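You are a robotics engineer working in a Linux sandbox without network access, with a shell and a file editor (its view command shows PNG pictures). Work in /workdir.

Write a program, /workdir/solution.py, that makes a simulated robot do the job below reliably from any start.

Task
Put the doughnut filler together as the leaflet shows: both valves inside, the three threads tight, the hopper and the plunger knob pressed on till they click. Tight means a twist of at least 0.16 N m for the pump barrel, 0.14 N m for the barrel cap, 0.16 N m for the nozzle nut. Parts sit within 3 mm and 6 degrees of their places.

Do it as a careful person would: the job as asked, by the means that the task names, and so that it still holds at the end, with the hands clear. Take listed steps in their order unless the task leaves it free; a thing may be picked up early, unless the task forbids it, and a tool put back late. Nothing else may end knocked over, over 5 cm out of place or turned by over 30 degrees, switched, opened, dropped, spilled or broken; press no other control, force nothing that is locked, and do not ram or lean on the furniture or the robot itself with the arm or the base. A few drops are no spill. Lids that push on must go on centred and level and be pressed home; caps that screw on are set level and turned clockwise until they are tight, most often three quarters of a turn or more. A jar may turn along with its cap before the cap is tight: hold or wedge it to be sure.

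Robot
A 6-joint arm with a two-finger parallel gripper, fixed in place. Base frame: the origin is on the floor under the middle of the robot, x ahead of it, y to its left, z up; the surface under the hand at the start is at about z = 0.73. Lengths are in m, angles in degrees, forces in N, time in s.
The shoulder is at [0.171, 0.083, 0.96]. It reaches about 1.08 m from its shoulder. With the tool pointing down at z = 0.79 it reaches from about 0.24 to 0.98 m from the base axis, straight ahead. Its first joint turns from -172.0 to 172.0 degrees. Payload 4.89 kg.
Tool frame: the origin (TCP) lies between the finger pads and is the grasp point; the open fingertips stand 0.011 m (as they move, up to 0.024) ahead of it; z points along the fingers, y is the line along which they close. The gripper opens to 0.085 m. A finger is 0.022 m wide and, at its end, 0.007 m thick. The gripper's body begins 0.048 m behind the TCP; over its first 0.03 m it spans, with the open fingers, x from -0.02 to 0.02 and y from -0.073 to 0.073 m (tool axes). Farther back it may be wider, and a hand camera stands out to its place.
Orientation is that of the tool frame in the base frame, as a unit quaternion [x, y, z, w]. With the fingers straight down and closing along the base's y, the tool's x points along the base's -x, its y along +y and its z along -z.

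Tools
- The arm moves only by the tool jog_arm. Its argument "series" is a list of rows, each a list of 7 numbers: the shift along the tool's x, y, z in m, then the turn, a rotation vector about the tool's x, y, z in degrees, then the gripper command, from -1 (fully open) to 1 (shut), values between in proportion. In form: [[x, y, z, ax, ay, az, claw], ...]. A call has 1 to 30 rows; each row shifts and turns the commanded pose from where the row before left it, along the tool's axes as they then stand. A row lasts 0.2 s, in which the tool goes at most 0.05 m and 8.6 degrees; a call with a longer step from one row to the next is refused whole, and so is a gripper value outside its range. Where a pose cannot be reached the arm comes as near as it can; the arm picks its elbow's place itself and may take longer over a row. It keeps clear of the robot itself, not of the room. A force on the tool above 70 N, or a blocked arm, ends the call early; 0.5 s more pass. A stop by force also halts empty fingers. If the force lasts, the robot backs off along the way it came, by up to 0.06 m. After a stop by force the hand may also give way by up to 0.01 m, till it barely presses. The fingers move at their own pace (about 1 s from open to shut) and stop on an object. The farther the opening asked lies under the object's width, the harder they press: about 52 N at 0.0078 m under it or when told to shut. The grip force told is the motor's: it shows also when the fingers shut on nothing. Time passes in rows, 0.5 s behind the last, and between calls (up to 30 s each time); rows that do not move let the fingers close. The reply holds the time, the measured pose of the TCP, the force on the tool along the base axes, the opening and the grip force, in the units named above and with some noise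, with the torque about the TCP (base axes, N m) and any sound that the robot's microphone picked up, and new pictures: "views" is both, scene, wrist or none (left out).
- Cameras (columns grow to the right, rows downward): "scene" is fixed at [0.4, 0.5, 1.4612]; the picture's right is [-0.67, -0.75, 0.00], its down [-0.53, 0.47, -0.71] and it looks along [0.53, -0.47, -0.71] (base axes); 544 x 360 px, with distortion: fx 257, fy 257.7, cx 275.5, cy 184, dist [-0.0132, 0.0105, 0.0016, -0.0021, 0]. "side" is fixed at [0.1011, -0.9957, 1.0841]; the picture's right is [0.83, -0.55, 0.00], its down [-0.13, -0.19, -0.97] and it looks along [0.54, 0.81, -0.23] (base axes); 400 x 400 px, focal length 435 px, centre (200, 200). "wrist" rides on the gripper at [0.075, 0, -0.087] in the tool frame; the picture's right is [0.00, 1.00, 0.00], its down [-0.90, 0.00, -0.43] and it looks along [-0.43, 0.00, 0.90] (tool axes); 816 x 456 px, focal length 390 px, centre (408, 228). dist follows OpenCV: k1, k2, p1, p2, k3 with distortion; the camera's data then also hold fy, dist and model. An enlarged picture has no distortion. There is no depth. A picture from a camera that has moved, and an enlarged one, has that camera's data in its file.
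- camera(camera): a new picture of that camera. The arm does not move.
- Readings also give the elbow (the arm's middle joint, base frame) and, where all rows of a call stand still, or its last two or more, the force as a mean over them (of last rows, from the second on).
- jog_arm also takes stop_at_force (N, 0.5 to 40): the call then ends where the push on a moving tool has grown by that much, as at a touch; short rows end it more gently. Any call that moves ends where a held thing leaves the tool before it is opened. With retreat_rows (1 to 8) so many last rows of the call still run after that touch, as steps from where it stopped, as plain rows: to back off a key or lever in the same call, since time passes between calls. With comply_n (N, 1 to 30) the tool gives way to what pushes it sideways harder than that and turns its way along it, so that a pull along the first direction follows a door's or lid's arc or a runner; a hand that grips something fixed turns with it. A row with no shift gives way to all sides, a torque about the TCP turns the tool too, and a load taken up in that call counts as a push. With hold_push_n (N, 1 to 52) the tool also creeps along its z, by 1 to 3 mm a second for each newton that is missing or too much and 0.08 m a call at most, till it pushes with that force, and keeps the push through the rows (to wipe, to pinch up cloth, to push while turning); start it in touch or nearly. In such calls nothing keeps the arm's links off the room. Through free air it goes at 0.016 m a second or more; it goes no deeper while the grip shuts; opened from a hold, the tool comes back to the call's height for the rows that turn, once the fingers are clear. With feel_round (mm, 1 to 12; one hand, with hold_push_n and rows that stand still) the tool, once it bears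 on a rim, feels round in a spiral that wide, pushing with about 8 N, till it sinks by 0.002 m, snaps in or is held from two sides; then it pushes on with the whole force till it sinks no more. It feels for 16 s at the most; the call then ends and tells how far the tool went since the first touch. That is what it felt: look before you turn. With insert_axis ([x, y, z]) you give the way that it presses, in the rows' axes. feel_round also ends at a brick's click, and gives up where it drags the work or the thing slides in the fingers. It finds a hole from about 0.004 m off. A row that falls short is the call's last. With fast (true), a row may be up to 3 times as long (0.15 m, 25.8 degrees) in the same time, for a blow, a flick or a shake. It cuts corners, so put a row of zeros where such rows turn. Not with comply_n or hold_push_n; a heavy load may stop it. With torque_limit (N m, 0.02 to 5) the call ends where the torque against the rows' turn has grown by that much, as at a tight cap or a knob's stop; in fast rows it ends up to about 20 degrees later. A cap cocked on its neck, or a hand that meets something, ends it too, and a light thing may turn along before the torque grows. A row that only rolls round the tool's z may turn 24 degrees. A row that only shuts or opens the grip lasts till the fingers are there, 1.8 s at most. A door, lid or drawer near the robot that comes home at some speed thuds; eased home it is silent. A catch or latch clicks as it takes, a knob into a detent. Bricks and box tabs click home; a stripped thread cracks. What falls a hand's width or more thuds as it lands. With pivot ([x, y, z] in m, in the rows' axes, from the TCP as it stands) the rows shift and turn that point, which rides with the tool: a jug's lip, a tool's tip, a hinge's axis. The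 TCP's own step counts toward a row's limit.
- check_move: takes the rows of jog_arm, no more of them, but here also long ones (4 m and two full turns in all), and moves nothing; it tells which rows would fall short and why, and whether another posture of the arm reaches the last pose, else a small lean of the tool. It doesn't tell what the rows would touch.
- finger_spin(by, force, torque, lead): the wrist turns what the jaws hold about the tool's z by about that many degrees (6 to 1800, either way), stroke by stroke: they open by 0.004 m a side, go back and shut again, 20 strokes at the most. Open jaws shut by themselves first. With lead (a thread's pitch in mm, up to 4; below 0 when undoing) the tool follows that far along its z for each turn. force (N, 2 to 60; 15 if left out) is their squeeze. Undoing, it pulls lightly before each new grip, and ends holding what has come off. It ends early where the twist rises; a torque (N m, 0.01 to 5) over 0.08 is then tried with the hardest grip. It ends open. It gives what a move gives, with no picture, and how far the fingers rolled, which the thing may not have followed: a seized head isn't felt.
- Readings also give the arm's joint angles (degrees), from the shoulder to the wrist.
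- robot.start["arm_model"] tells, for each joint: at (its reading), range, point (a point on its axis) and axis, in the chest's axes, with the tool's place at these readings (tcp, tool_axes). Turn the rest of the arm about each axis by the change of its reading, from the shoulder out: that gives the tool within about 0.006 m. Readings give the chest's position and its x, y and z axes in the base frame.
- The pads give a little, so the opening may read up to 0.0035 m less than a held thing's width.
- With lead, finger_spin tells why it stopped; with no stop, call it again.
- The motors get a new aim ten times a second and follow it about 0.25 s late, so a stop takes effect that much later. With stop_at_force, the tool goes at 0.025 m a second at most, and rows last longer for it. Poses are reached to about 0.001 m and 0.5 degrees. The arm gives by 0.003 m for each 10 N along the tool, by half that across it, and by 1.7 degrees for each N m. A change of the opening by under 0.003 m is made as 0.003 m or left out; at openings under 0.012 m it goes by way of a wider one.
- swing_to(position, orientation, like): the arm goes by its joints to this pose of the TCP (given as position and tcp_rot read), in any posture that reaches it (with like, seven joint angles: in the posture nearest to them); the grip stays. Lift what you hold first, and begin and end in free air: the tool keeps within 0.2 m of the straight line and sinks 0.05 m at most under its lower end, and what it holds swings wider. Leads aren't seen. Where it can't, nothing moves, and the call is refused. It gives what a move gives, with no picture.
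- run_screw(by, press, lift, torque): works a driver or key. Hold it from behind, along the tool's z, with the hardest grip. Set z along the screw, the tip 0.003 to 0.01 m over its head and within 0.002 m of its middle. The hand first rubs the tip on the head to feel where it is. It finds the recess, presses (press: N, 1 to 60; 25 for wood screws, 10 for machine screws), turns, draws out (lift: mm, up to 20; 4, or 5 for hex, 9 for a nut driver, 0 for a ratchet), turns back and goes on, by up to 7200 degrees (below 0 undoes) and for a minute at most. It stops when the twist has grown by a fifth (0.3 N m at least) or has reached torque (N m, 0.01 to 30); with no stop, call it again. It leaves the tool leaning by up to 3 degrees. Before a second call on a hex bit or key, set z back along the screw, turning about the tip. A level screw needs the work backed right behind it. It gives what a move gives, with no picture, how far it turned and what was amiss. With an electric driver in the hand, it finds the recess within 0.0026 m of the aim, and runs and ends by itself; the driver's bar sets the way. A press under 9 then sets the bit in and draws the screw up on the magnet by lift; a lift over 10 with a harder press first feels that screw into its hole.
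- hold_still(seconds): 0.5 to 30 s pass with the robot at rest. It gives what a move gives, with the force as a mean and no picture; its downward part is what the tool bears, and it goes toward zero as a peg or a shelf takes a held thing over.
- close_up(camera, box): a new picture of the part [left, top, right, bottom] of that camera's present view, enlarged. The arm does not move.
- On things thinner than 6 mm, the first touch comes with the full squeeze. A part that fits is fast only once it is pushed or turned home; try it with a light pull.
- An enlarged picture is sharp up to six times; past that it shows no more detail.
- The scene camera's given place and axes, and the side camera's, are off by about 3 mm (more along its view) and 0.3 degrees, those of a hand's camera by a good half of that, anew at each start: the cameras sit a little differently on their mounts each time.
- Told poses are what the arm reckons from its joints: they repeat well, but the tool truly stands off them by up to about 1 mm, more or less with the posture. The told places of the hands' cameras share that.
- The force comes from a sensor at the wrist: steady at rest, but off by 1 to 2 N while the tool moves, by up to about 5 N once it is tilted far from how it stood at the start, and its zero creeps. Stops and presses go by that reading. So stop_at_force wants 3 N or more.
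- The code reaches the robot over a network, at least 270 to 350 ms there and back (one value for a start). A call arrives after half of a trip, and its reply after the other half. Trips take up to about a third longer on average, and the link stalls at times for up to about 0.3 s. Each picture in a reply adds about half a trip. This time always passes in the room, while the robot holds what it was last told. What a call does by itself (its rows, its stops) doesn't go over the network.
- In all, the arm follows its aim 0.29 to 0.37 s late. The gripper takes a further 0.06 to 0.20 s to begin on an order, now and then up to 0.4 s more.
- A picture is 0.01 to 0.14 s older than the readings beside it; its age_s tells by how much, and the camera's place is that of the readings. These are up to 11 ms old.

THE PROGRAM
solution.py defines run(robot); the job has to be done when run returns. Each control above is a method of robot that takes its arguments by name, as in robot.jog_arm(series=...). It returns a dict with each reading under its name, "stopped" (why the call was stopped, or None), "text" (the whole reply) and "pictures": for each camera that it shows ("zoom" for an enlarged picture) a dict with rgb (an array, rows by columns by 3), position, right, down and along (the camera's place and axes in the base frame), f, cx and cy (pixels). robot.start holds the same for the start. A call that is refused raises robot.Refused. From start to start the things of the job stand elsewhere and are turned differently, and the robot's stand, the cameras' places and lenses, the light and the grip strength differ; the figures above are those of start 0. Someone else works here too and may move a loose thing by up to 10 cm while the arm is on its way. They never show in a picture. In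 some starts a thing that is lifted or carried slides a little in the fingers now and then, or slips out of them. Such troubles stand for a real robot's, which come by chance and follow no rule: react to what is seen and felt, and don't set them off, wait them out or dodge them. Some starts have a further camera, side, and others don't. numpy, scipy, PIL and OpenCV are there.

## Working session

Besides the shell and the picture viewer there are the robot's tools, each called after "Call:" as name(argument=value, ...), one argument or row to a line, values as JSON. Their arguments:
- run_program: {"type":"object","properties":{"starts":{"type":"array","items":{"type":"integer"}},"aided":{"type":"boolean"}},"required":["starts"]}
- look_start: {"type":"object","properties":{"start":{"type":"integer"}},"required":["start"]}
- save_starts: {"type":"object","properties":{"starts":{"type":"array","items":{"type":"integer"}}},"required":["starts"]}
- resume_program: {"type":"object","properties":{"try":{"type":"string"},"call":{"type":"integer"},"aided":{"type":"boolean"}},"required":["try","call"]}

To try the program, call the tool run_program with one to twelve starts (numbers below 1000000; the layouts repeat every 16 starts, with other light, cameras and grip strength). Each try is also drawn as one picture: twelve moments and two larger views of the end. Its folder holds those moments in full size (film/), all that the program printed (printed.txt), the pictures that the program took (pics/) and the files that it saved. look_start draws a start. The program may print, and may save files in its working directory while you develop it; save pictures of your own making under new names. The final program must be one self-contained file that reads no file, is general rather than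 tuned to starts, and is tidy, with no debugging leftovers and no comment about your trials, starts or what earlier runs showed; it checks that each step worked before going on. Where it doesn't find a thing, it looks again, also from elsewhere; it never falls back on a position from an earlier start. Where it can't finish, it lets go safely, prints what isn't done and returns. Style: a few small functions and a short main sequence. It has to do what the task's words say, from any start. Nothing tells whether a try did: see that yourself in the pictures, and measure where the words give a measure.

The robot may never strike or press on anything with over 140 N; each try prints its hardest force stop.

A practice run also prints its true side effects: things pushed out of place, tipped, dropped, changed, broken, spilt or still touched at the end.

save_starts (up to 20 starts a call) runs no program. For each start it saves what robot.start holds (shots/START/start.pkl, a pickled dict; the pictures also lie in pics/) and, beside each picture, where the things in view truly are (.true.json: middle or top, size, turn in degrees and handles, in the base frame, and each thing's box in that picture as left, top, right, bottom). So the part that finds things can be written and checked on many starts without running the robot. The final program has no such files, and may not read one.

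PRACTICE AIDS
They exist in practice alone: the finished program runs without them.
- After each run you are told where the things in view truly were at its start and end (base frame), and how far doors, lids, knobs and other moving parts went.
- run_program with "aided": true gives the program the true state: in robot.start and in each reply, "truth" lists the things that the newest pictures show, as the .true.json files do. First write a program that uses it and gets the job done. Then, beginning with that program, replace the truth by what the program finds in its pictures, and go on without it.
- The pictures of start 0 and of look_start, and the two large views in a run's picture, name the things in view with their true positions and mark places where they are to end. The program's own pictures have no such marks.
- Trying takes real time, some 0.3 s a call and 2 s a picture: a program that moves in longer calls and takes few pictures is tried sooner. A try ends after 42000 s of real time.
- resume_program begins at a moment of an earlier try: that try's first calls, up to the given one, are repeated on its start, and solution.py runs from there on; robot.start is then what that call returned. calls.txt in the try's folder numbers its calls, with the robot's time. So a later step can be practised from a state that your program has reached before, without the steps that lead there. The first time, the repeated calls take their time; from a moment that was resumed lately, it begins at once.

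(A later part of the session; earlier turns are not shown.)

```bash
cd /workdir; cat src/57_hands*
```

```text
# ---------------------------------------------------------------- taking, carrying and fitting parts

# The fingers' middle line crosses the part's axis at height, or passes it at side, and ends inset beyond (mm).
Grip = namedtuple("Grip", "height width leans side inset", defaults=((0, 10, 20), 0, 7))
GRIPS = {"valve": Grip(30, 12), "nozzle": Grip(54, 7.6), "nut": Grip(13, 41.8, (-30,)), "barrel": Grip(64, 38),
         "piston": Grip(104, 9.8), "cap": Grip(11, 48), "spring": Grip(22, 17.2), "knob": Grip(24, 39.4),
         "hopper": Grip(127, 5, (20, 35, 45), 44.5, 12), "lid": Grip(28, 25.2)}
LYING_GRIPS = {**GRIPS, "nozzle": Grip(15, 24.4), "barrel": Grip(52, 38, inset=10), "piston": Grip(55, 9.8),
               "spring": Grip(17, 17.2), "hopper": Grip(20, 42, inset=10)}
SWEEP, PITCH, TWIST = 120, 2 * MM, 0.25


def grips_along(kind):
    """Grips at each height where the part's girth is the same under the whole pad."""
    skin = SOLIDS[kind][0].skin(0.002) / MM
    girth = lambda height, reach: 2 * skin[np.abs(skin[:, 2] - height) < reach, 0].max()
    return [Grip(h, girth(h, 13)) for h in np.arange(1, skin[:, 2].max(), 6) if girth(h, 13) < min(girth(h, 7) + 2, 70)]


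def ways_to_take(part, cramped):
    """Grips and their leans, and whether the part can be fitted when held like that."""
    usual, hopper = GRIPS[part.kind], part.kind == "hopper"
    if part.upright or hopper:
        yield from ((usual, lean, True) for lean in usual.leans)
    if part.upright and not hopper:
        yield from ((usual, lean, False) for lean in ((40, 55, 0, -20, 20) if cramped else (40, 55)))
    if not part.upright:
        leans = (75, -75, 90, -90, 110, -110, 130) + (() if hopper else (40, 50, -55))
        yield from ((LYING_GRIPS[part.kind], lean, False) for lean in leans)
        yield from ((grip, lean, False) for grip in grips_along(part.kind) for lean in (90, -90) if cramped)


def grips(part, cramped):
    """For each way to take a part: a cost, the tool's pose, the width between the pads, and whether it can be fitted."""
    floor = max(BENCH, part.skin(0.004)[:, 2].min())
    for grip, lean, ready in ways_to_take(part, cramped):
        tip = fingertip(grip.width * MM)
        corners = Box((-11, 11), (-grip.width / 2 - 17, grip.width / 2 + 17), (tip / MM, tip / MM)).corners
        spins, rolls = (range(0, 360, 10), [0]) if abs(part.axis[2]) > 0.97 else ([bearing(-lean * part.pose[2, :2])], (0, -15, 15))
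        for spin, roll, side in product(spins, rolls, {grip.side, -grip.side}):
            tool = part.pose @ tool_at(UP * grip.height * MM, spin + roll, lean) @ frame((0, side * MM, grip.inset * MM - tip))
            cost = min(abs(lean), 60) / 25 + (2 + angle_between(tool[:3, 2], -UP) / 20) * (abs(lean) > 60)
            lift = max(0, floor + 3 * MM - apply(tool, corners)[:, 2].min())
            if not roll or lift < grip.inset * MM / 2:
                yield cost + 2 * bool(roll or part.upright and not ready), raised(tool, lift), grip.width * MM, ready


def hover(part, tool):
    """Where the tool waits before it takes the part."""
    return tool @ frame(-UP * max(part.top + 0.035 - tool[2, 3], 0.04) / max(-tool[2, 2], 0.75))


def rated_grips(part, terrain, sweep=0, cramped=False):
    """Costs and grips, with the fingers' opening beforehand; where it is cramped, they barely open."""
    for (cost, tool, width, ready), play in product(grips(part, cramped), (0.02, 0.007) if cramped else [0.02]):
        poses = [hover(part, tool), *swept(tool, part.at(0), sweep)]
        yield cost + terrain.cost(poses, width + play) + 2 * (play < 0.02), (tool, width, width + play, ready)


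def hardship(part, terrain, sweep=0, cramped=False):
    return min(cost for cost, _ in rated_grips(part, terrain, sweep, cramped))


def nudges(part, terrain):
    """Ways for the shut fingertips to push a part into the open or to roll it there: a cost, their pose, their shift and the part's."""
    skin, middle = part.skin(0.002), part.middle
    floor, top = skin[:, 2].min(), skin[skin[:, 2] > skin[:, 2].max() - 0.5 * MM].mean(0)
    room = cv2.distanceTransform(np.uint8(BENCH + terrain.heights < floor + 4 * MM), cv2.DIST_L2, 3)
    for heading in bearing(part.axis) + np.arange(0, 360, 15):
        way = frame(turn=UP * heading)[:3, 0]
        behind = middle - way * (np.max((middle - skin) @ way) + 0.013) + UP * (floor + 0.006 - middle[2])
        for spot, stroke, shift in [(behind, 0.034, 0.03), (top, 0.018, 0.01)][:2 if abs(way @ part.axis) < 0.1 else 1]:
            path = np.array([room[cells_of(skin + way * shift * share)] for share in (0.5, 1)])
            cost = 30 * np.mean(path == 0) - np.percentile(path[1], 10)
            for turn in (0, 90, 180, 270):
                touch = tool_at(spot + UP * fingertip(0), heading + turn)
                yield cost + bool(turn % 180) + terrain.cost([touch, frame(way * stroke) @ touch], 0) / 4, (touch, way * stroke, way * shift)


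def rests(kind, spot, terrain):
    """Ways for a part to rest at a spot, with their costs: best upright, else so that it is easily taken again."""
    for tilt in sum(LOOKS[kind][1:], []):
        for yaw in range(0, 360, 20):
            pose = frame(spot - UP * BENCH, UP * yaw) @ resting(kind, tilt)
            cost = tilt and tilt / 5 + 2 * hardship(Thing(kind, pose), terrain)
            yield from ((cost, pose @ frame(turn=UP * spin)) for spin in (0, 180))


def swept(pose, point, sweep):
    return [about(point, -UP * turn) @ pose for turn in range(0, sweep + 1, 20)]


class Fitter(Bench):
    def grasp(self, part, sweep=0):
        """Closes the fingers on a part, where they have room to turn it by sweep; tells if it can be fitted like that."""
        arm, terrain = self.arm, self.terrain(part, *self.on_axis(part.at(0)))
        tool, width, opening, ready = cheapest(rated_grips(part, terrain, sweep, hardship(part, terrain, sweep) > GRAZING), f"take the {part.kind}")
        arm.fingers(0.085)
        before, view = part.pose, self.view_from(hover(part, tool), part.middle, part.size + 0.09)
        if settle(part, [view], self.others(part), (4, 2.5, 1.5, 0.8, 0.4, 0.3)) < SEEN:
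            raise Trouble(f"the {part.kind} is not where it was")
        tool = part.pose @ inverse(before) @ tool
        arm.fingers(opening)
        arm.aim(hover(part, tool) @ frame(UP * 0.01))
        self.zero = arm.load(part.at(0))
        if arm.move(tool, step=0.005, stop_at_force=5):
            raise Trouble(f"the fingers met something on the way to the {part.kind}")
        arm.fingers(0)
        if not arm.gripping or abs(arm.opening - width) > 3.5 * MM:
            raise Trouble(f"the fingers missed the {part.kind}")
        arm.hold(part)
        self.fit_held(arm.look(part.middle, part.size + 0.07), pinned=part.kind != "hopper")
        return ready

    def fit_held(self, view, pinned):
        """Fits the held part; pinned, it has only shifted sideways."""
        arm, part = self.arm, self.arm.held
        axes = frame(arm.pose[:3, 3], (0, 0, bearing(arm.pose[:3, 1]) - 90)) @ frame(-UP * 0.01)
        play, reaches = ((1, 1, 0.02, 0.02, 0.02, 0.02), (1.5, 0.8, 0.4, 0.3)) if pinned else ((2, 1, 3, 1, 5, 1), (5, 3, 1.5, 0.8, 0.4, 0.3))
        score = fit(part, [view], self.others(part), axes, play, reaches)
        arm.hold(part)
        return score

    def check_held(self, view):
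        """Makes sure that the part is still in the fingers, and notes how it has slid."""
        arm, part, before = self.arm, self.arm.held, self.arm.held.pose
        if not arm.gripping:
            raise Trouble(f"the {part.kind} slipped out")
        if self.fit_held(view, pinned=True) < SURE or distance(part.at(0), before[:3, 3]) > 0.5 * MM or part.kind == "hopper":
            part.pose = before
            if self.fit_held(view, pinned=False) < SEEN:
                raise Trouble(f"the {part.kind} has shifted in the fingers")

    def look_over(self, part):
        if self.confirm(part, self.others(part)) < SEEN:
            raise Trouble(f"the {part.kind} is not where it was")

    def nudge(self, part):
        """Moves a part that lies too close to something a little way off with the shut fingertips."""
        arm = self.arm
        touch, stroke, shift = cheapest(nudges(part, self.terrain(part)), f"reach the {part.kind}")
        arm.fingers(0)
        self.travel(raised(touch, part.top + 0.05 - touch[2, 3]))
        arm.aim(raised(touch, part.top + 0.03 - touch[2, 3]))
        above, self.zero = arm.pose, arm.load(part.middle)
        if arm.move(raised(touch, -0.003), step=0.001, stop_at_force=3):
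            arm.relax(self.zero, 4)
        arm.move(frame(stroke) @ arm.pose, step=0.002, stop_at_force=8)
        arm.move(raised(arm.pose, above[2, 3] + 0.02 - arm.pose[2, 3]), step=0.01)
        part.pose = frame(shift) @ part.pose

    def take_up(self, part):
        if hardship(part, self.terrain(part), cramped=abs(part.axis[2]) > 0.3) > GRAZING:
            with suppress(Trouble):
                self.nudge(part)
            self.look_over(part)
        ready = self.grasp(part)
        self.arm.move(raised(self.arm.pose, 0.03), step=0.01)
        self.check_held(self.arm.look(part.middle, part.size + 0.07))
        return ready

    def fetch(self, part):
        """Takes up a part so that it can be fitted; one that lies is first turned round or stood up."""
        for attempt in range(4):
            if attempt or not part.upright:
                self.look_over(part)
            if self.take_up(part):
                return
            self.set_down()
        raise Trouble(f"the {part.kind} cannot be stood up")

    def hemmed_in(self, part):
        """Whether the finished pump would leave the hand no room to take the part."""
        terrain = Terrain([*self.others(part), Thing("pump", self.base.pose)], self.clutter)
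        return hardship(part, terrain) > 7

    def in_the_way(self, part):
        """The loose part, if there is one, that keeps the hand from even touching this one."""
        def blocked(terrain):
            return all(cost == np.inf for cost, _ in nudges(part, terrain)) and hardship(part, terrain, cramped=True) > GRAZING

        loose = [thing for thing in self.others(part, *self.mounted) if thing.kind in GRIPS]
        return blocked(self.terrain(part)) and next((thing for thing in loose if not blocked(self.terrain(part, thing))), None)

    def bring(self, seats, depth, sweep=0):
        """Brings the held part over that one of the (cost, pose) seats, depth under their entry, that suits the hand best."""
        arm, part, terrain = self.arm, self.arm.held, self.terrain(*self.on_axis(seats[0][1][:3, 3]))
        poses = lambda seat: [raised(arm.holding(seat), depth + 0.02), *swept(raised(arm.holding(seat), 0.004), seat[:3, 3], sweep)]
        seat = cheapest(((cost + terrain.cost(poses(seat), arm.opening + 0.014), seat) for cost, seat in seats), f"set the {part.kind} down")
        self.travel(poses(seat)[0], 0.018)
        view = arm.look((part.middle + seat[:3, 3] + UP * depth) / 2, part.size + 0.09)
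        self.check_held(view)
        return seat, view

    def lower(self, seat, depth, force):
        """Lowers the held part toward the seat till it bears."""
        arm, above = self.arm, raised(self.arm.holding(seat), depth + 0.004)
        self.zero = arm.load(seat[:3, 3])
        if not arm.move(above, step=0.003, stop_at_force=force):
            arm.aim(above)
            self.zero = arm.load(seat[:3, 3])
            arm.move(raised(arm.pose, -depth - 0.012), step=0.002, stop_at_force=force)

    def set_down(self):
        part = self.arm.held
        seats = [(cost + far, pose) for far, spot in self.free_spots(part) for cost, pose in rests(part.kind, spot, self.terrain())]
        seat = self.bring(seats, 0.004)[0]
        self.lower(seat, 0.004, 5)
        self.release()
        part.pose = seat

    def release(self):
        """Takes the load off, lets go and draws the fingers back."""
        arm, part = self.arm, self.arm.held
        arm.relax(self.zero)
        arm.fingers(arm.opening + 0.014)
        arm.held = None
        depth = part.top - arm.pose[2, 3] + 0.045
        arm.move(arm.pose @ frame(-UP * np.clip(depth, 0.03, 0.07)), step=0.015)

    def let_go(self):
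        """Leaves whatever is in the fingers standing on the bench, and gets the hand clear."""
        arm = self.arm
        arm.stay(6)
        if arm.held and arm.gripping:
            with suppress(Trouble):
                return self.set_down()
        arm.fingers(arm.opening + 0.02)
        arm.held = None
        arm.move(arm.pose @ frame(-UP * 0.05), step=0.015)

    def on_axis(self, point):
        return [thing for thing in self.mounted if distance(thing.at(0)[:2], point[:2]) < 0.01]

    def gap(self, part, step):
        """How far the part is above its seat, in mm."""
        return (part.at(0) - self.base.at(step.seat, step.x))[2] / MM

    def insert(self, step):
        """Lowers the held part on to its place."""
        arm, part, depth = self.arm, self.arm.held, (step.entry - step.seat) * MM
        place = lambda height: self.base.at(height, step.x)
        for _ in range(2):
            seat, view = self.bring([(0, frame(place(step.seat), UP * yaw)) for yaw in range(0, 360, 10)], depth, step.sweep)
            if not self.follow_base([view], place(step.entry), (0.6, 0.6, 0.6, 0.02, 0.02, 0.3), (1.5, 0.8, 0.4)):
                raise Trouble("the base is not where it was")
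            entry = place(step.entry)
            mate = max(self.on_axis(entry), key=lambda thing: thing.top, default=None)
            if mate and mate.kind != "valve":
                fit(mate, [view], self.others(mate), frame(entry), (1, 1, 0.02, 0.1, 0.1, 0.02))
                entry = mate.at((entry - mate.at(0))[2] / MM)
            self.lower(frame(entry - UP * depth, turn_of(seat)), depth, step.force)
            for _ in range(3):
                if self.gap(part, step) <= step.slack:
                    return
                arm.push(step.force + 4, feel_round=3)
            if self.gap(part, step) <= step.slack:
                return
            arm.move(raised(arm.pose, entry[2] + 0.012 - part.at(0)[2]), step=0.01)
        raise Trouble(f"the {part.kind} does not go in")

    def rest(self, part, step):
        self.release()
        return True

    def press(self, part, step):
        """Presses the part down, harder and harder, until it is home and sinks no more."""
        if not self.arm.held:
            self.grasp(part)
        self.arm.push(12)
        for force in (20, 28, 36):
            before = self.gap(part, step)
            self.arm.push(force)
            if before - 0.6 < self.gap(part, step) < 0.8:
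                break
        return self.rest(part, step)

    def press_till_click(self):
        for force in range(12, 53, 8):
            if not self.arm.clicked:
                self.arm.push(force)

    def snap(self, part, step):
        if not self.arm.held:
            self.grasp(part)
        self.press_till_click()
        self.release()
        return self.arm.clicked

    def snap_by_rim(self, part, step):
        """Lets go of the hopper, dips the half-open fingers into it and presses on its rim with their knuckles."""
        arm, terrain, rim = self.arm, self.terrain(part), self.base.at(step.seat + 131, step.x)
        if arm.held:
            self.release()
        arm.fingers(0.04)
        dips = [tool_at(rim - UP * 0.02, yaw) for yaw in range(0, 360, 10)]
        above = raised(cheapest(((terrain.cost([dip], 0.04), dip) for dip in dips), "press the hopper"), 0.055)
        self.travel(above)
        arm.aim(above)
        arm.move(raised(above, -0.07), step=0.003, stop_at_force=5)
        self.press_till_click()
        arm.aim(raised(above, 0.01))
        return arm.clicked

    def cover(self, part, step):
        """Presses the lid on, and the hopper home again if that has come loose meanwhile."""
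        if not self.arm.held:
            self.grasp(part)
        self.press_till_click()
        return self.press(part, step) and self.arm.clicked

    def screw(self, part, step):
        """Turns the part clockwise, stroke by stroke; tells whether it got tight."""
        if not self.arm.held:
            self.grasp(part, step.sweep)
        arm, axis, start, tight = self.arm, part.at(0), self.arm.pose, False
        for _ in range(12):
            for _ in range(SWEEP // 30):
                arm.relax(self.zero, 4)
                if stopped := arm.turn(axis, 30, 3, PITCH, torque_limit=0.2):
                    break
            if tight := stopped and self.tighten(axis):
                break
            start = raised(start, np.clip(arm.pose[2, 3] - start[2, 3], -PITCH * SWEEP / 360, 0))
            self.regrip(axis, start)
        self.release()
        return tight

    def regrip(self, axis, pose=None):
        """Opens the fingers, turns the hand back to the pose if one is given, and grips again without strain."""
        arm, part = self.arm, self.arm.held
        arm.fingers(arm.opening + 0.012)
        arm.held = None
        if pose is not None:
            arm.turn(axis, turn_of(arm.pose @ inverse(pose))[2], 8)
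            arm.aim(pose)
        self.zero = arm.load(axis, 3)
        arm.fingers(0)
        if not arm.gripping:
            raise Trouble(f"the fingers lost the {part.kind}")
        arm.hold(part)

    def tighten(self, axis):
        """Turns on in small steps, pressing so that the base stays put; tells whether the twist got high enough."""
        self.regrip(axis)
        self.arm.relax(self.zero, 10)
        for _ in range(25):
            self.arm.turn(axis, 0.7, 1)
            if (self.arm.load(axis, 2) - self.zero)[5] > TWIST:
                return True
        return False

    def check(self, part, step):
        """Looks at the step's place from two sides; tells whether the part stands there, home or not."""
        seat = lambda gap: Thing(part.kind, self.base.pose @ frame(np.array([step.x, 0, step.seat + gap]) * MM))
        near = distance(part.at(0)[:2], seat(0).at(0)[:2]) < 0.03
        views = self.inspect(seat(0))
        if not self.follow_base(views, seat(0).middle, (4, 4, 0.02, 0.02, 0.02, 3), (5, 3, 1.5, 0.8, 0.4)):
            self.find_again(self.base)
            views = self.inspect(seat(0))
        guesses = [seat(gap) for gap in np.arange(0, step.slack + 2, 5)]
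        scores = [fit(g, views, self.others(part), frame(g.middle), (1, 1, 3, 1.5, 1.5, 0.02), (2, 1.2, 0.8, 0.4, 0.3)) for g in guesses]
        best = guesses[np.argmax(scores)]
        centred = distance(best.at(0)[:2], seat(0).at(0)[:2]) < 3 * MM
        there = near and centred and max(scores) > SURE and has_colour(best, views, self.tint)
        if there:
            part.pose = best.pose
        return there
```

```bash
cd /workdir; cat src/59_main*
```

```text
# ---------------------------------------------------------------- the job

# Heights of the part's foot over the bench (mm): where it meets its mate and where it ends. Lowered with force (N),
# it may still be slack (mm) above its seat. That is taken up by fix, which turns the hand by up to sweep.
Step = namedtuple("Step", "kind x entry seat force slack fix sweep", defaults=[0])
STEPS = [
    Step("valve", HOPPER_PORT, 61, 41, 6, 6.5, Fitter.press),
    Step("valve", NOZZLE_PORT, 55, 41, 6, 6.5, Fitter.press),
    Step("nozzle", NOZZLE_PORT, 78, 55, 6, 2.5, Fitter.rest),
    Step("nut", NOZZLE_PORT, 139, 46, 6, 7, Fitter.screw, SWEEP + 20),
    Step("barrel", BOSS, 50, 40, 6, 7, Fitter.screw, SWEEP + 20),
    Step("piston", BOSS, 115, 50, 20, 60, Fitter.press),
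    Step("cap", BOSS, 165, 105, 6, 6, Fitter.screw, SWEEP + 20),
    Step("spring", BOSS, 165, 121, 4, 2.5, Fitter.rest),
    Step("knob", BOSS, 165, 153, 6, 10, Fitter.snap),
    Step("hopper", HOPPER_PORT, 78, 50.5, 6, 7, Fitter.snap_by_rim),
    Step("lid", HOPPER_PORT, 181.5, 174.3, 6, 5, Fitter.cover),
]


def move_off(fitter, part):
    """Takes a part to a free place; after a mishap it finds the part again."""
    try:
        fitter.look_over(part)
        fitter.take_up(part)
        fitter.set_down()
    except Trouble as trouble:
        print(f"{part.kind}: {trouble}")
        fitter.let_go()
        fitter.find_again(part)


def make_room(fitter, part):
    """Moves a part off beforehand if it couldn't be taken later."""
    for _ in range(4):
        if fitter.hemmed_in(part):
            move_off(fitter, part)


def mount(fitter, step):
    """Fits one part and checks it; after a mishap it finds the part again and goes on from there."""
    part, placed = fitter.spare(step.kind), False
    for _ in range(10):
        if neighbour := not placed and fitter.in_the_way(part):
            move_off(fitter, neighbour)
        try:
            if not placed or step.fix is Fitter.rest:
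                fitter.fetch(part)
                fitter.arm.clicked &= step.fix is Fitter.cover
                fitter.insert(step)
            fixed = step.fix(fitter, part, step)
        except Trouble as trouble:
            print(f"{step.kind}: {trouble}")
            fitter.let_go()
            fixed = False
        placed = fitter.check(part, step)
        if not placed:
            fitter.find_again(part)
        elif fixed and fitter.gap(part, step) < 2.7 and angle_between(part.axis, UP) < 4:
            fitter.mounted.append(part)
            return
    raise Trouble(f"the {step.kind} could not be fitted")


def run(robot):
    fitter = Fitter(robot)
    try:
        fitter.take_stock([*list(LOOKS)[1:], "valve"])
        make_room(fitter, fitter.spare("hopper"))
        for step in STEPS:
            mount(fitter, step)
    except (Trouble, robot.Refused) as trouble:
        fitter.let_go()
        print(f"Stopped: {trouble}. Not done:", ", ".join(step.kind for step in STEPS[len(fitter.mounted):]))
```

```bash
cd /workdir; cat src/00_* src/10_* src/20_*
```

```text
"""Puts the doughnut filler together, finding and checking every part with the wrist camera."""
from collections import namedtuple
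from contextlib import suppress
from functools import cache, lru_cache
from itertools import islice, product

import cv2
import numpy as np
from scipy.spatial.transform import Rotation

MM = 1e-3
UP = np.array([0.0, 0.0, 1.0])
BENCH = 0.73


class Trouble(Exception):
    """A step did not work."""


# ---------------------------------------------------------------- frames (4 x 4 matrices)

def unit(v):
    return v / (np.linalg.norm(v, axis=-1, keepdims=True) + 1e-12)


def frame(place=(0, 0, 0), turn=(0, 0, 0)):
    """A shift in metres after a turn, given as a rotation vector in degrees."""
    T = np.eye(4)
    T[:3, :3] = Rotation.from_rotvec(np.array(turn, float), degrees=True).as_matrix()
    T[:3, 3] = place
    return T


def about(point, turn):
    return frame(point, turn) @ frame(-np.asarray(point))


def raised(T, height):
    return frame(UP * height) @ T


def apply(T, points):
    return points @ T[:3, :3].T + T[:3, 3]


def inverse(T):
    return np.linalg.inv(T)


def turn_of(T):
    return Rotation.from_matrix(T[:3, :3]).as_rotvec(degrees=True)


def bearing(v):
    return np.degrees(np.arctan2(v[1], v[0]))


def distance(a, b):
    return np.linalg.norm(a - b)


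def wrap(angle):
    return (angle + 180) % 360 - 180


def angle_between(a, b):
    return np.degrees(np.arccos(np.clip(unit(a) @ unit(b), -1, 1)))


def tool_at(place, yaw, lean=0):
    """Fingers down and the camera behind them as seen along yaw; lean swings the fingers ahead."""
    return frame(place, (0, 0, yaw)) @ frame(turn=(0, 180 - lean, 0))


def between(A, B, step, angle):
    """Evenly spaced poses from just after A up to B."""
    shift, turn = B[:3, 3] - A[:3, 3], turn_of(inverse(A) @ B)
    n = max(1, int(np.ceil(max(np.linalg.norm(shift) / step, np.linalg.norm(turn) / angle) - 1e-6)))
    return [frame(shift * k / n) @ A @ frame(turn=turn * k / n) for k in range(1, n + 1)]


# ---------------------------------------------------------------- solids (given in mm)

class Lathe:
    """A body of revolution about z; its outline lists (radius, height) corners."""

    def __init__(self, outline, x=0):
        self.outline = np.array(outline) * MM
        self.origin = np.array([x * MM, 0, 0])
        self.sides = list(zip(self.outline, np.roll(self.outline, -1, 0)))

    def ring(self, r, z, angles):
        return np.stack(np.broadcast_arrays(r * np.cos(angles), r * np.sin(angles), z), -1) + self.origin

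    def hides(self, points, eye):
        """Whether the way from each point to the eye crosses the surface."""
        p, d = points - self.origin, eye - points
        hidden = np.zeros(len(p), bool)
        for (r, z), (r2, z2) in self.sides:
            slope = (r2 - r) / (z2 - z or 1e-6)
            radius, growth = r + slope * (p[:, 2] - z), slope * d[:, 2]
            a = d[:, 0] ** 2 + d[:, 1] ** 2 - growth ** 2
            b = p[:, 0] * d[:, 0] + p[:, 1] * d[:, 1] - radius * growth
            square = b ** 2 - a * (p[:, 0] ** 2 + p[:, 1] ** 2 - radius ** 2)
            for t in (-b + np.outer((-1, 1), np.sqrt(np.abs(square)))) / (a + 1e-15):
                share = (p[:, 2] + t * d[:, 2] - z) / (z2 - z or 1e-6)
                hidden |= (square > 0) & (t > 0.003) & (t < 1) & (share > 0) & (share < 1)
        return hidden

    @cache
    def skin(self, gap):
        return np.vstack([self.ring(r, z, np.linspace(0, 2 * np.pi, int(2 * np.pi * r / gap) + 2))
                          for a, b in self.sides for r, z in np.linspace(a, b, int(np.hypot(*(b - a)) / gap) + 2)])

    def edges(self, eye):
        """Points and tangents of the corner circles and of the outline lines seen from the eye."""
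        eye = eye - self.origin
        for (r, z), (r2, z2) in self.sides:
            if r > 0:
                angles = np.linspace(0, 2 * np.pi, int(np.clip(6000 * r, 30, 100)), endpoint=False)
                yield self.ring(r, z, angles), self.ring(1, 0, angles + np.pi / 2) - self.origin
            if r > 0 and abs(z2 - z) > 2 * MM:
                cosine = (r + (r2 - r) * (eye[2] - z) / (z2 - z)) / np.hypot(*eye[:2])
                for side in (-1, 1) if abs(cosine) < 1 else ():
                    angle = np.arctan2(eye[1], eye[0]) + side * np.arccos(cosine)
                    yield line(self.ring(r, z, angle), self.ring(r2, z2, angle), 1.2 * MM)


class Box:
    def __init__(self, x, y, z):
        self.low, self.high = np.sort([x, y, z]).T * MM
        self.corners = np.array([(a, b, c) for a in x for b in y for c in z]) * MM

    def hides(self, points, eye):
        enters, leaves = np.sort([(self.low - points) / (eye - points), (self.high - points) / (eye - points)], 0)
        return (np.maximum(enters.max(1), 0) + 0.002 < leaves.min(1)) & (leaves.min(1) < 1)

    @cache
    def skin(self, gap):
        axes = [np.linspace(a, b, int((b - a) / gap) + 2) for a, b in zip(self.low, self.high)]
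        points = np.stack(np.meshgrid(*axes), -1).reshape(-1, 3)
        return points[((points == self.low) | (points == self.high)).any(1)]

    def edges(self, eye):
        return [line(self.corners[i], self.corners[i + bit], 5 * MM) for i in range(8) for bit in (1, 2, 4) if not i & bit]


def line(a, b, gap):
    n = int(np.linalg.norm(b - a) / gap) + 2
    return a + np.outer((np.arange(n) + 0.5) / n, b - a), np.tile(unit(b - a), (n, 1))


@cache
def hand_solids(gap):
    """The gripper, so many mm open, with its camera, in the tool frame."""
    half, tip = gap / 2, fingertip(gap * MM) / MM
    solids = [Box((-20, 20), (-55 - 0.45 * half, 55 + 0.45 * half), (-95, -48)), Box((-40, 40), (-40, 40), (-200, -95)),
              Box((-56, -30), (-15, 15), (-120, -78)), Box((38, 102), (-16, 16), (-125, -78))]
    for side in (-1, 1):
        solids += [Box((-11, 11), (side * (half + 0.3), side * (half + 7.5)), (tip - 38, tip)),
                   Box((-11, 11), (side * (half + 7), side * (half + 13)), (tip - 38, tip - 6)),
                   Box((-20, 20), (side * (half + 2), side * (half + 32)), (-48, tip - 36))]
    return solids


def fingertip(opening):
    """How far the fingertips stand ahead of the TCP."""
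    return np.sqrt(0.057 ** 2 - (opening / 2 - 0.005) ** 2) - 0.0327


# ---------------------------------------------------------------- the things on the bench

HOPPER_PORT, BOSS, NOZZLE_PORT = -88, 0, 72
SEAT = [(5.5, 49), (4.6, 48.1), (4.6, 40)]

SOLIDS = {
    "base": [Box((-131.3, 107.3), (-59.2, 59.2), (0, 10)), Box((-118, 94.2), (-29.1, 29.1), (10, 40)),
             Lathe([(21, 40), (21, 60.6), (17, 61), (15.4, 59.4), (15.4, 49)] + SEAT, HOPPER_PORT),
             Lathe([(0, 40), (13, 40), (13, 48.7), (11.7, 50), (0, 50)], BOSS),
             Lathe([(15.9, 40), (15.9, 54.7), (12.7, 55), (11.9, 54.2), (11.9, 49)] + SEAT, NOZZLE_PORT)],
    "valve": [Lathe([(0, 0), (3.1, 0), (3.9, 0.9), (3.9, 8.3), (10.9, 8.3), (10.9, 11.4), (5.9, 11.4), (5.9, 33.5), (4.4, 36), (0, 36)])],
    "nozzle": [Lathe([(10, 0), (15.5, 0), (15.5, 2.7), (12.2, 2.7), (12.2, 23), (3.8, 31.8), (3.8, 80), (2.6, 84), (0, 84),
                      (0, 30), (10, 21)])],
    "nut": [Lathe([(16.6, 0), (20.9, 0), (20.9, 15.3), (20.4, 16), (13.4, 16), (12.7, 14.7), (12.7, 12.4), (16.6, 12.4)])],
    "barrel": [Lathe([(15, 0), (19, 0), (19, 20), (19.5, 20), (19.5, 50), (19, 50), (19, 75), (15, 75), (13.8, 73.8), (13.8, 1.2)])],
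    "piston": [Lathe([(0, 0), (12.7, 0), (12.7, 13.4), (4.9, 13.4), (4.9, 113.4), (3.7, 115), (0, 115)])],
    "cap": [Lathe([(19.4, 0), (24, 0), (24, 15.4), (23.5, 16), (6.4, 16), (5.4, 14.5), (5.4, 12), (19.4, 12)])],
    "spring": [Lathe([(6.1, 0), (8.4, 0), (8.4, 30), (6.1, 30)])],
    "knob": [Lathe([(5, 0), (12, 0), (12, 15.1), (19.8, 15.1), (19.8, 24.3), (18.3, 26.3), (0, 29), (0, 12), (5, 12)])],
    "hopper": [Lathe([(11.8, 0), (15, 0), (15, 11.7), (21, 11.7), (21, 32.7), (47, 71.4), (47, 130.2), (47.7, 131), (45.3, 131),
                      (45.3, 72.4), (18.5, 33.1), (11.8, 33.1)])],
    "lid": [Lathe([(0, 0), (42, 0), (42, 6.5), (49, 6.5), (49, 9.7), (8.2, 12), (8.2, 19.3), (12.6, 19.3), (12.6, 33), (0, 34)])],
    "holder": [Lathe([(0, 0), (26, 0), (26, 4), (18, 4), (18, 22), (14.5, 22), (14.5, 4), (0, 4)])],
    "board": [Box((-65, 65), (-100, 100), (0, 18))],
    "pump": [Lathe([(0, 40), (24, 40), (24, 182), (0, 182)], BOSS), Lathe([(0, 40), (5, 40), (5, 139), (0, 139)], NOZZLE_PORT)],
    "ribs": [Lathe([(0, 20), (19.4, 20)]), Lathe([(0, 50), (19.4, 50)])],
    "leaflet": [Box((-1, 1), (-210, 210), (0, 300))],
}


class Thing:
    def __init__(self, kind, pose, solids=None):
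        self.kind, self.pose, self.solids = kind, pose, solids or SOLIDS[kind]

    @property
    def axis(self):
        return self.pose[:3, 2]

    @property
    def upright(self):
        return self.axis[2] > 0.97

    @property
    def top(self):
        return self.skin(0.01)[:, 2].max()

    @property
    def middle(self):
        skin = self.solids[0].skin(0.05)
        return apply(self.pose, (skin.min(0) + skin.max(0)) / 2 * ((0, 0, 1) if isinstance(self.solids[0], Lathe) else 1))

    @property
    def size(self):
        return np.ptp(self.solids[0].skin(0.05), axis=0).max()

    def at(self, height, x=0):
        """The point on the axis so many mm above the foot."""
        return apply(self.pose, np.array([x, 0, height]) * MM)

    def hides(self, points, eye):
        points, eye = apply(inverse(self.pose), points), apply(inverse(self.pose), eye)
        return np.any([solid.hides(points, eye) for solid in self.solids], 0)

    def skin(self, gap):
        return apply(self.pose, np.vstack([solid.skin(gap) for solid in self.solids]))

    def edges(self, eye):
        eye = apply(inverse(self.pose), eye)
        points, tangents = map(np.vstack, zip(*[edge for solid in self.solids for edge in solid.edges(eye)]))
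        return apply(self.pose, points), tangents @ self.pose[:3, :3].T


# ---------------------------------------------------------------- fitting a thing's edges to pictures

def camera_pose(picture):
    axes = np.column_stack([picture["right"], picture["down"], picture["along"]])
    return frame(picture["position"], Rotation.from_matrix(axes).as_rotvec(degrees=True))


class View:
    """A picture without distortion, with the camera's pose and the hand that hides part of it."""

    def __init__(self, picture, pose, hand=()):
        self.rgb, self.pose, self.hand = picture["rgb"], pose, hand
        self.lens = np.array([[picture["f"], 0, picture["cx"] - 0.5], [0, picture["f"], picture["cy"] - 0.5], [0, 0, 1]])

    @property
    def eye(self):
        return self.pose[:3, 3]

    @property
    def projection(self):
        return self.lens @ inverse(self.pose)[:3]

    def pixels(self, points):
        p = apply(self.projection, points)
        return np.float32(p[..., :2] / np.maximum(p[..., 2:], 1e-3))

    def pixel_size(self, point):
        return np.linalg.norm(point - self.eye) / self.lens[0, 0]

    def shows(self, points):
        uv = self.pixels(points)
        return ((uv > 3) & (uv < np.array(self.rgb.shape[1::-1]) - 4)).all(-1)

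    def cover(self, things, grow):
        """Mask of the pixels that these things take up."""
        mask = np.zeros(self.rgb.shape[:2], np.uint8)
        for thing in things:
            for solid in thing.solids:
                points = apply(thing.pose, solid.skin(0.01))
                ahead = points[(points - self.eye) @ self.pose[:3, 2] > 0.02]
                if len(ahead):
                    cv2.fillConvexPoly(mask, cv2.convexHull(np.int32(self.pixels(ahead))), 1)
        return cv2.dilate(mask, np.ones((2 * grow + 1,) * 2)) > 0

    @lru_cache(16)
    def slopes(self, blur):
        """The products of the picture's gradients, in units of its grain."""
        tone = cv2.GaussianBlur(np.sqrt(np.float32(self.rgb) + 4), (0, 0), blur)
        dy, dx = np.gradient(tone, axis=(0, 1))
        tensor = np.dstack([cv2.transform(product, np.ones((1, 3))) for product in (dx * dx, dx * dy, dy * dy)])
        return tensor / np.float32(np.percentile(tensor[..., 0] + tensor[..., 2], 35) * 10 + (0.06 / blur) ** 2)

    def edge_strength(self, points, tangents, spots, blur):
        """How clearly edges run at spots[i] the way the edge at points[i] does."""
        tx, ty = unit(self.pixels(points + tangents * MM) - self.pixels(points)).T[..., None]
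        xx, xy, yy = cv2.remap(self.slopes(max(1, round(blur))), self.pixels(spots), None, cv2.INTER_CUBIC).transpose(2, 0, 1)
        along = xx * tx * tx + 2 * xy * tx * ty + yy * ty * ty
        return np.maximum(xx + yy - 5 * along, 0)


def visible_edges(view, thing, others):
    points, tangents = thing.edges(view.eye)
    keep = view.shows(points) & (points[:, 2] > BENCH - 3 * MM)
    for other in [thing, *view.hand[:1], *others]:
        if np.linalg.norm(other.middle - thing.middle) < 0.3:
            keep[keep] = ~other.hides(points[keep], view.eye)
    return points[keep], tangents[keep]


def edge_gaps(view, thing, others, reach):
    """Visible edge points, their normals, the gaps to the edges in the picture, and weights."""
    points, tangents = visible_edges(view, thing, others)
    if len(points) < 10:
        return np.zeros((0, 3)), np.zeros((0, 3)), np.zeros(0), np.zeros(0)
    normals = unit(np.cross(tangents, view.eye - points))
    pixel = view.pixel_size(points.mean(0))
    steps = np.linspace(-1, 1, 61) * max(2 * reach, 3 * pixel)
    strength = view.edge_strength(points, tangents, points[:, None] + normals[:, None] * steps[:, None], reach / pixel / 6)
    clarity = strength / (1 + strength)
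    peaks = (strength >= np.roll(strength, 1, 1)) & (strength > np.roll(strength, -1, 1))
    peaks[:, [0, -1]] = False
    best = np.argmax(peaks * clarity * np.exp(-2 * (steps / steps[-1]) ** 2), 1)
    return points, normals, steps[best], (peaks * clarity)[np.arange(len(best)), best]


def robust_solve(jacobian, gaps, weights, scale, prior, so_far):
    """The change that best closes the gaps, where a total change of prior's size is to be expected."""
    change = np.zeros(len(prior))
    for _ in range(6):
        w = weights / (1 + ((gaps - jacobian @ change) / scale) ** 2) / scale ** 2 / 4
        change = np.linalg.solve(jacobian.T * w @ jacobian + np.diag(prior ** -2.0), jacobian.T @ (w * gaps) - so_far / prior ** 2)
    return change


def motion_rows(points, normals, axes):
    """How far a shift (m) and a turn (degrees) in these axes carry the points along their normals."""
    points, normals = apply(inverse(axes), points), normals @ axes[:3, :3]
    return np.hstack([normals, np.radians(np.cross(points, normals))])


def moved_in(axes, motion):
    return axes @ motion @ inverse(axes)


def moved(pose, axes, change):
    return moved_in(axes, frame(change[:3], change[3:6])) @ pose


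def fit(thing, views, others, axes, play, reaches=(1.5, 0.8, 0.4, 0.3)):
    """Moves the thing onto its edges, by about play (mm, degrees) in the axes; tells the share that match."""
    prior, total = np.array(play) * [MM, MM, MM, 1, 1, 1], np.zeros(6)
    pixel = min(view.pixel_size(thing.at(0)) for view in views)
    for reach in reaches:
        points, normals, gaps, weights = map(np.concatenate, zip(*[edge_gaps(v, thing, others, reach * MM) for v in views]))
        if len(points) == 0:
            return 0.0
        jacobian = motion_rows(points, normals, axes)
        change = robust_solve(jacobian, gaps, weights, max(reach * MM, pixel) / 2, prior, total)
        thing.pose, total = moved(thing.pose, axes, change), total + change
    return weights @ np.exp(-((gaps - jacobian @ change) / max(0.5 * MM, pixel)) ** 2) / (len(gaps) + 15 * len(views))


def right_way_round(barrel, views):
    """The barrel's pose, turned end for end if its ribs, which lie nearer to its foot, say so."""
    poses = [barrel.pose, barrel.pose @ about(UP * barrel.size / 2, (180, 0, 0))]
    return max(poses, key=lambda pose: fit(Thing("ribs", pose), views, [barrel], pose, (0.2, 0.2, 0.7, 0.01, 0.01, 0.01), (0.8, 0.4)))


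def calibrate(base, views, camera):
    """Fits the base, and the camera's seat on the hand, to views from several sides; gives the seat's correction."""
    prior = np.array([5 * MM, 5 * MM, 1e-6, 1e-3, 1e-3, 3, 2 * MM, 2 * MM, 2.5 * MM, 0.2, 0.2, 0.2])
    mount, total, lens = np.eye(4), np.zeros(12), frame(camera[:3, 3])
    for reach in (3, 2, 1.5, 1, 0.7, 0.5, 0.4, 0.3):
        ports, rows = Thing("base", base.pose, base.solids[2:]), []
        for view in views:
            points, normals, gaps, weights = edge_gaps(view, base if reach > 1 else ports, [], reach * MM)
            rows.append(np.column_stack([motion_rows(points, normals, base.pose),
                                         -motion_rows(points, normals, view.hand[0].pose @ lens), gaps, weights]))
        rows = np.vstack(rows)
        change = robust_solve(rows[:, :12], rows[:, 12], rows[:, 13], reach * MM / 2, prior, total)
        base.pose, mount, total = moved(base.pose, base.pose, change), moved(mount, lens, change[6:]), total + change
        for view in views:
            view.pose = moved(view.pose, view.hand[0].pose @ lens, change[6:])
    return mount
```

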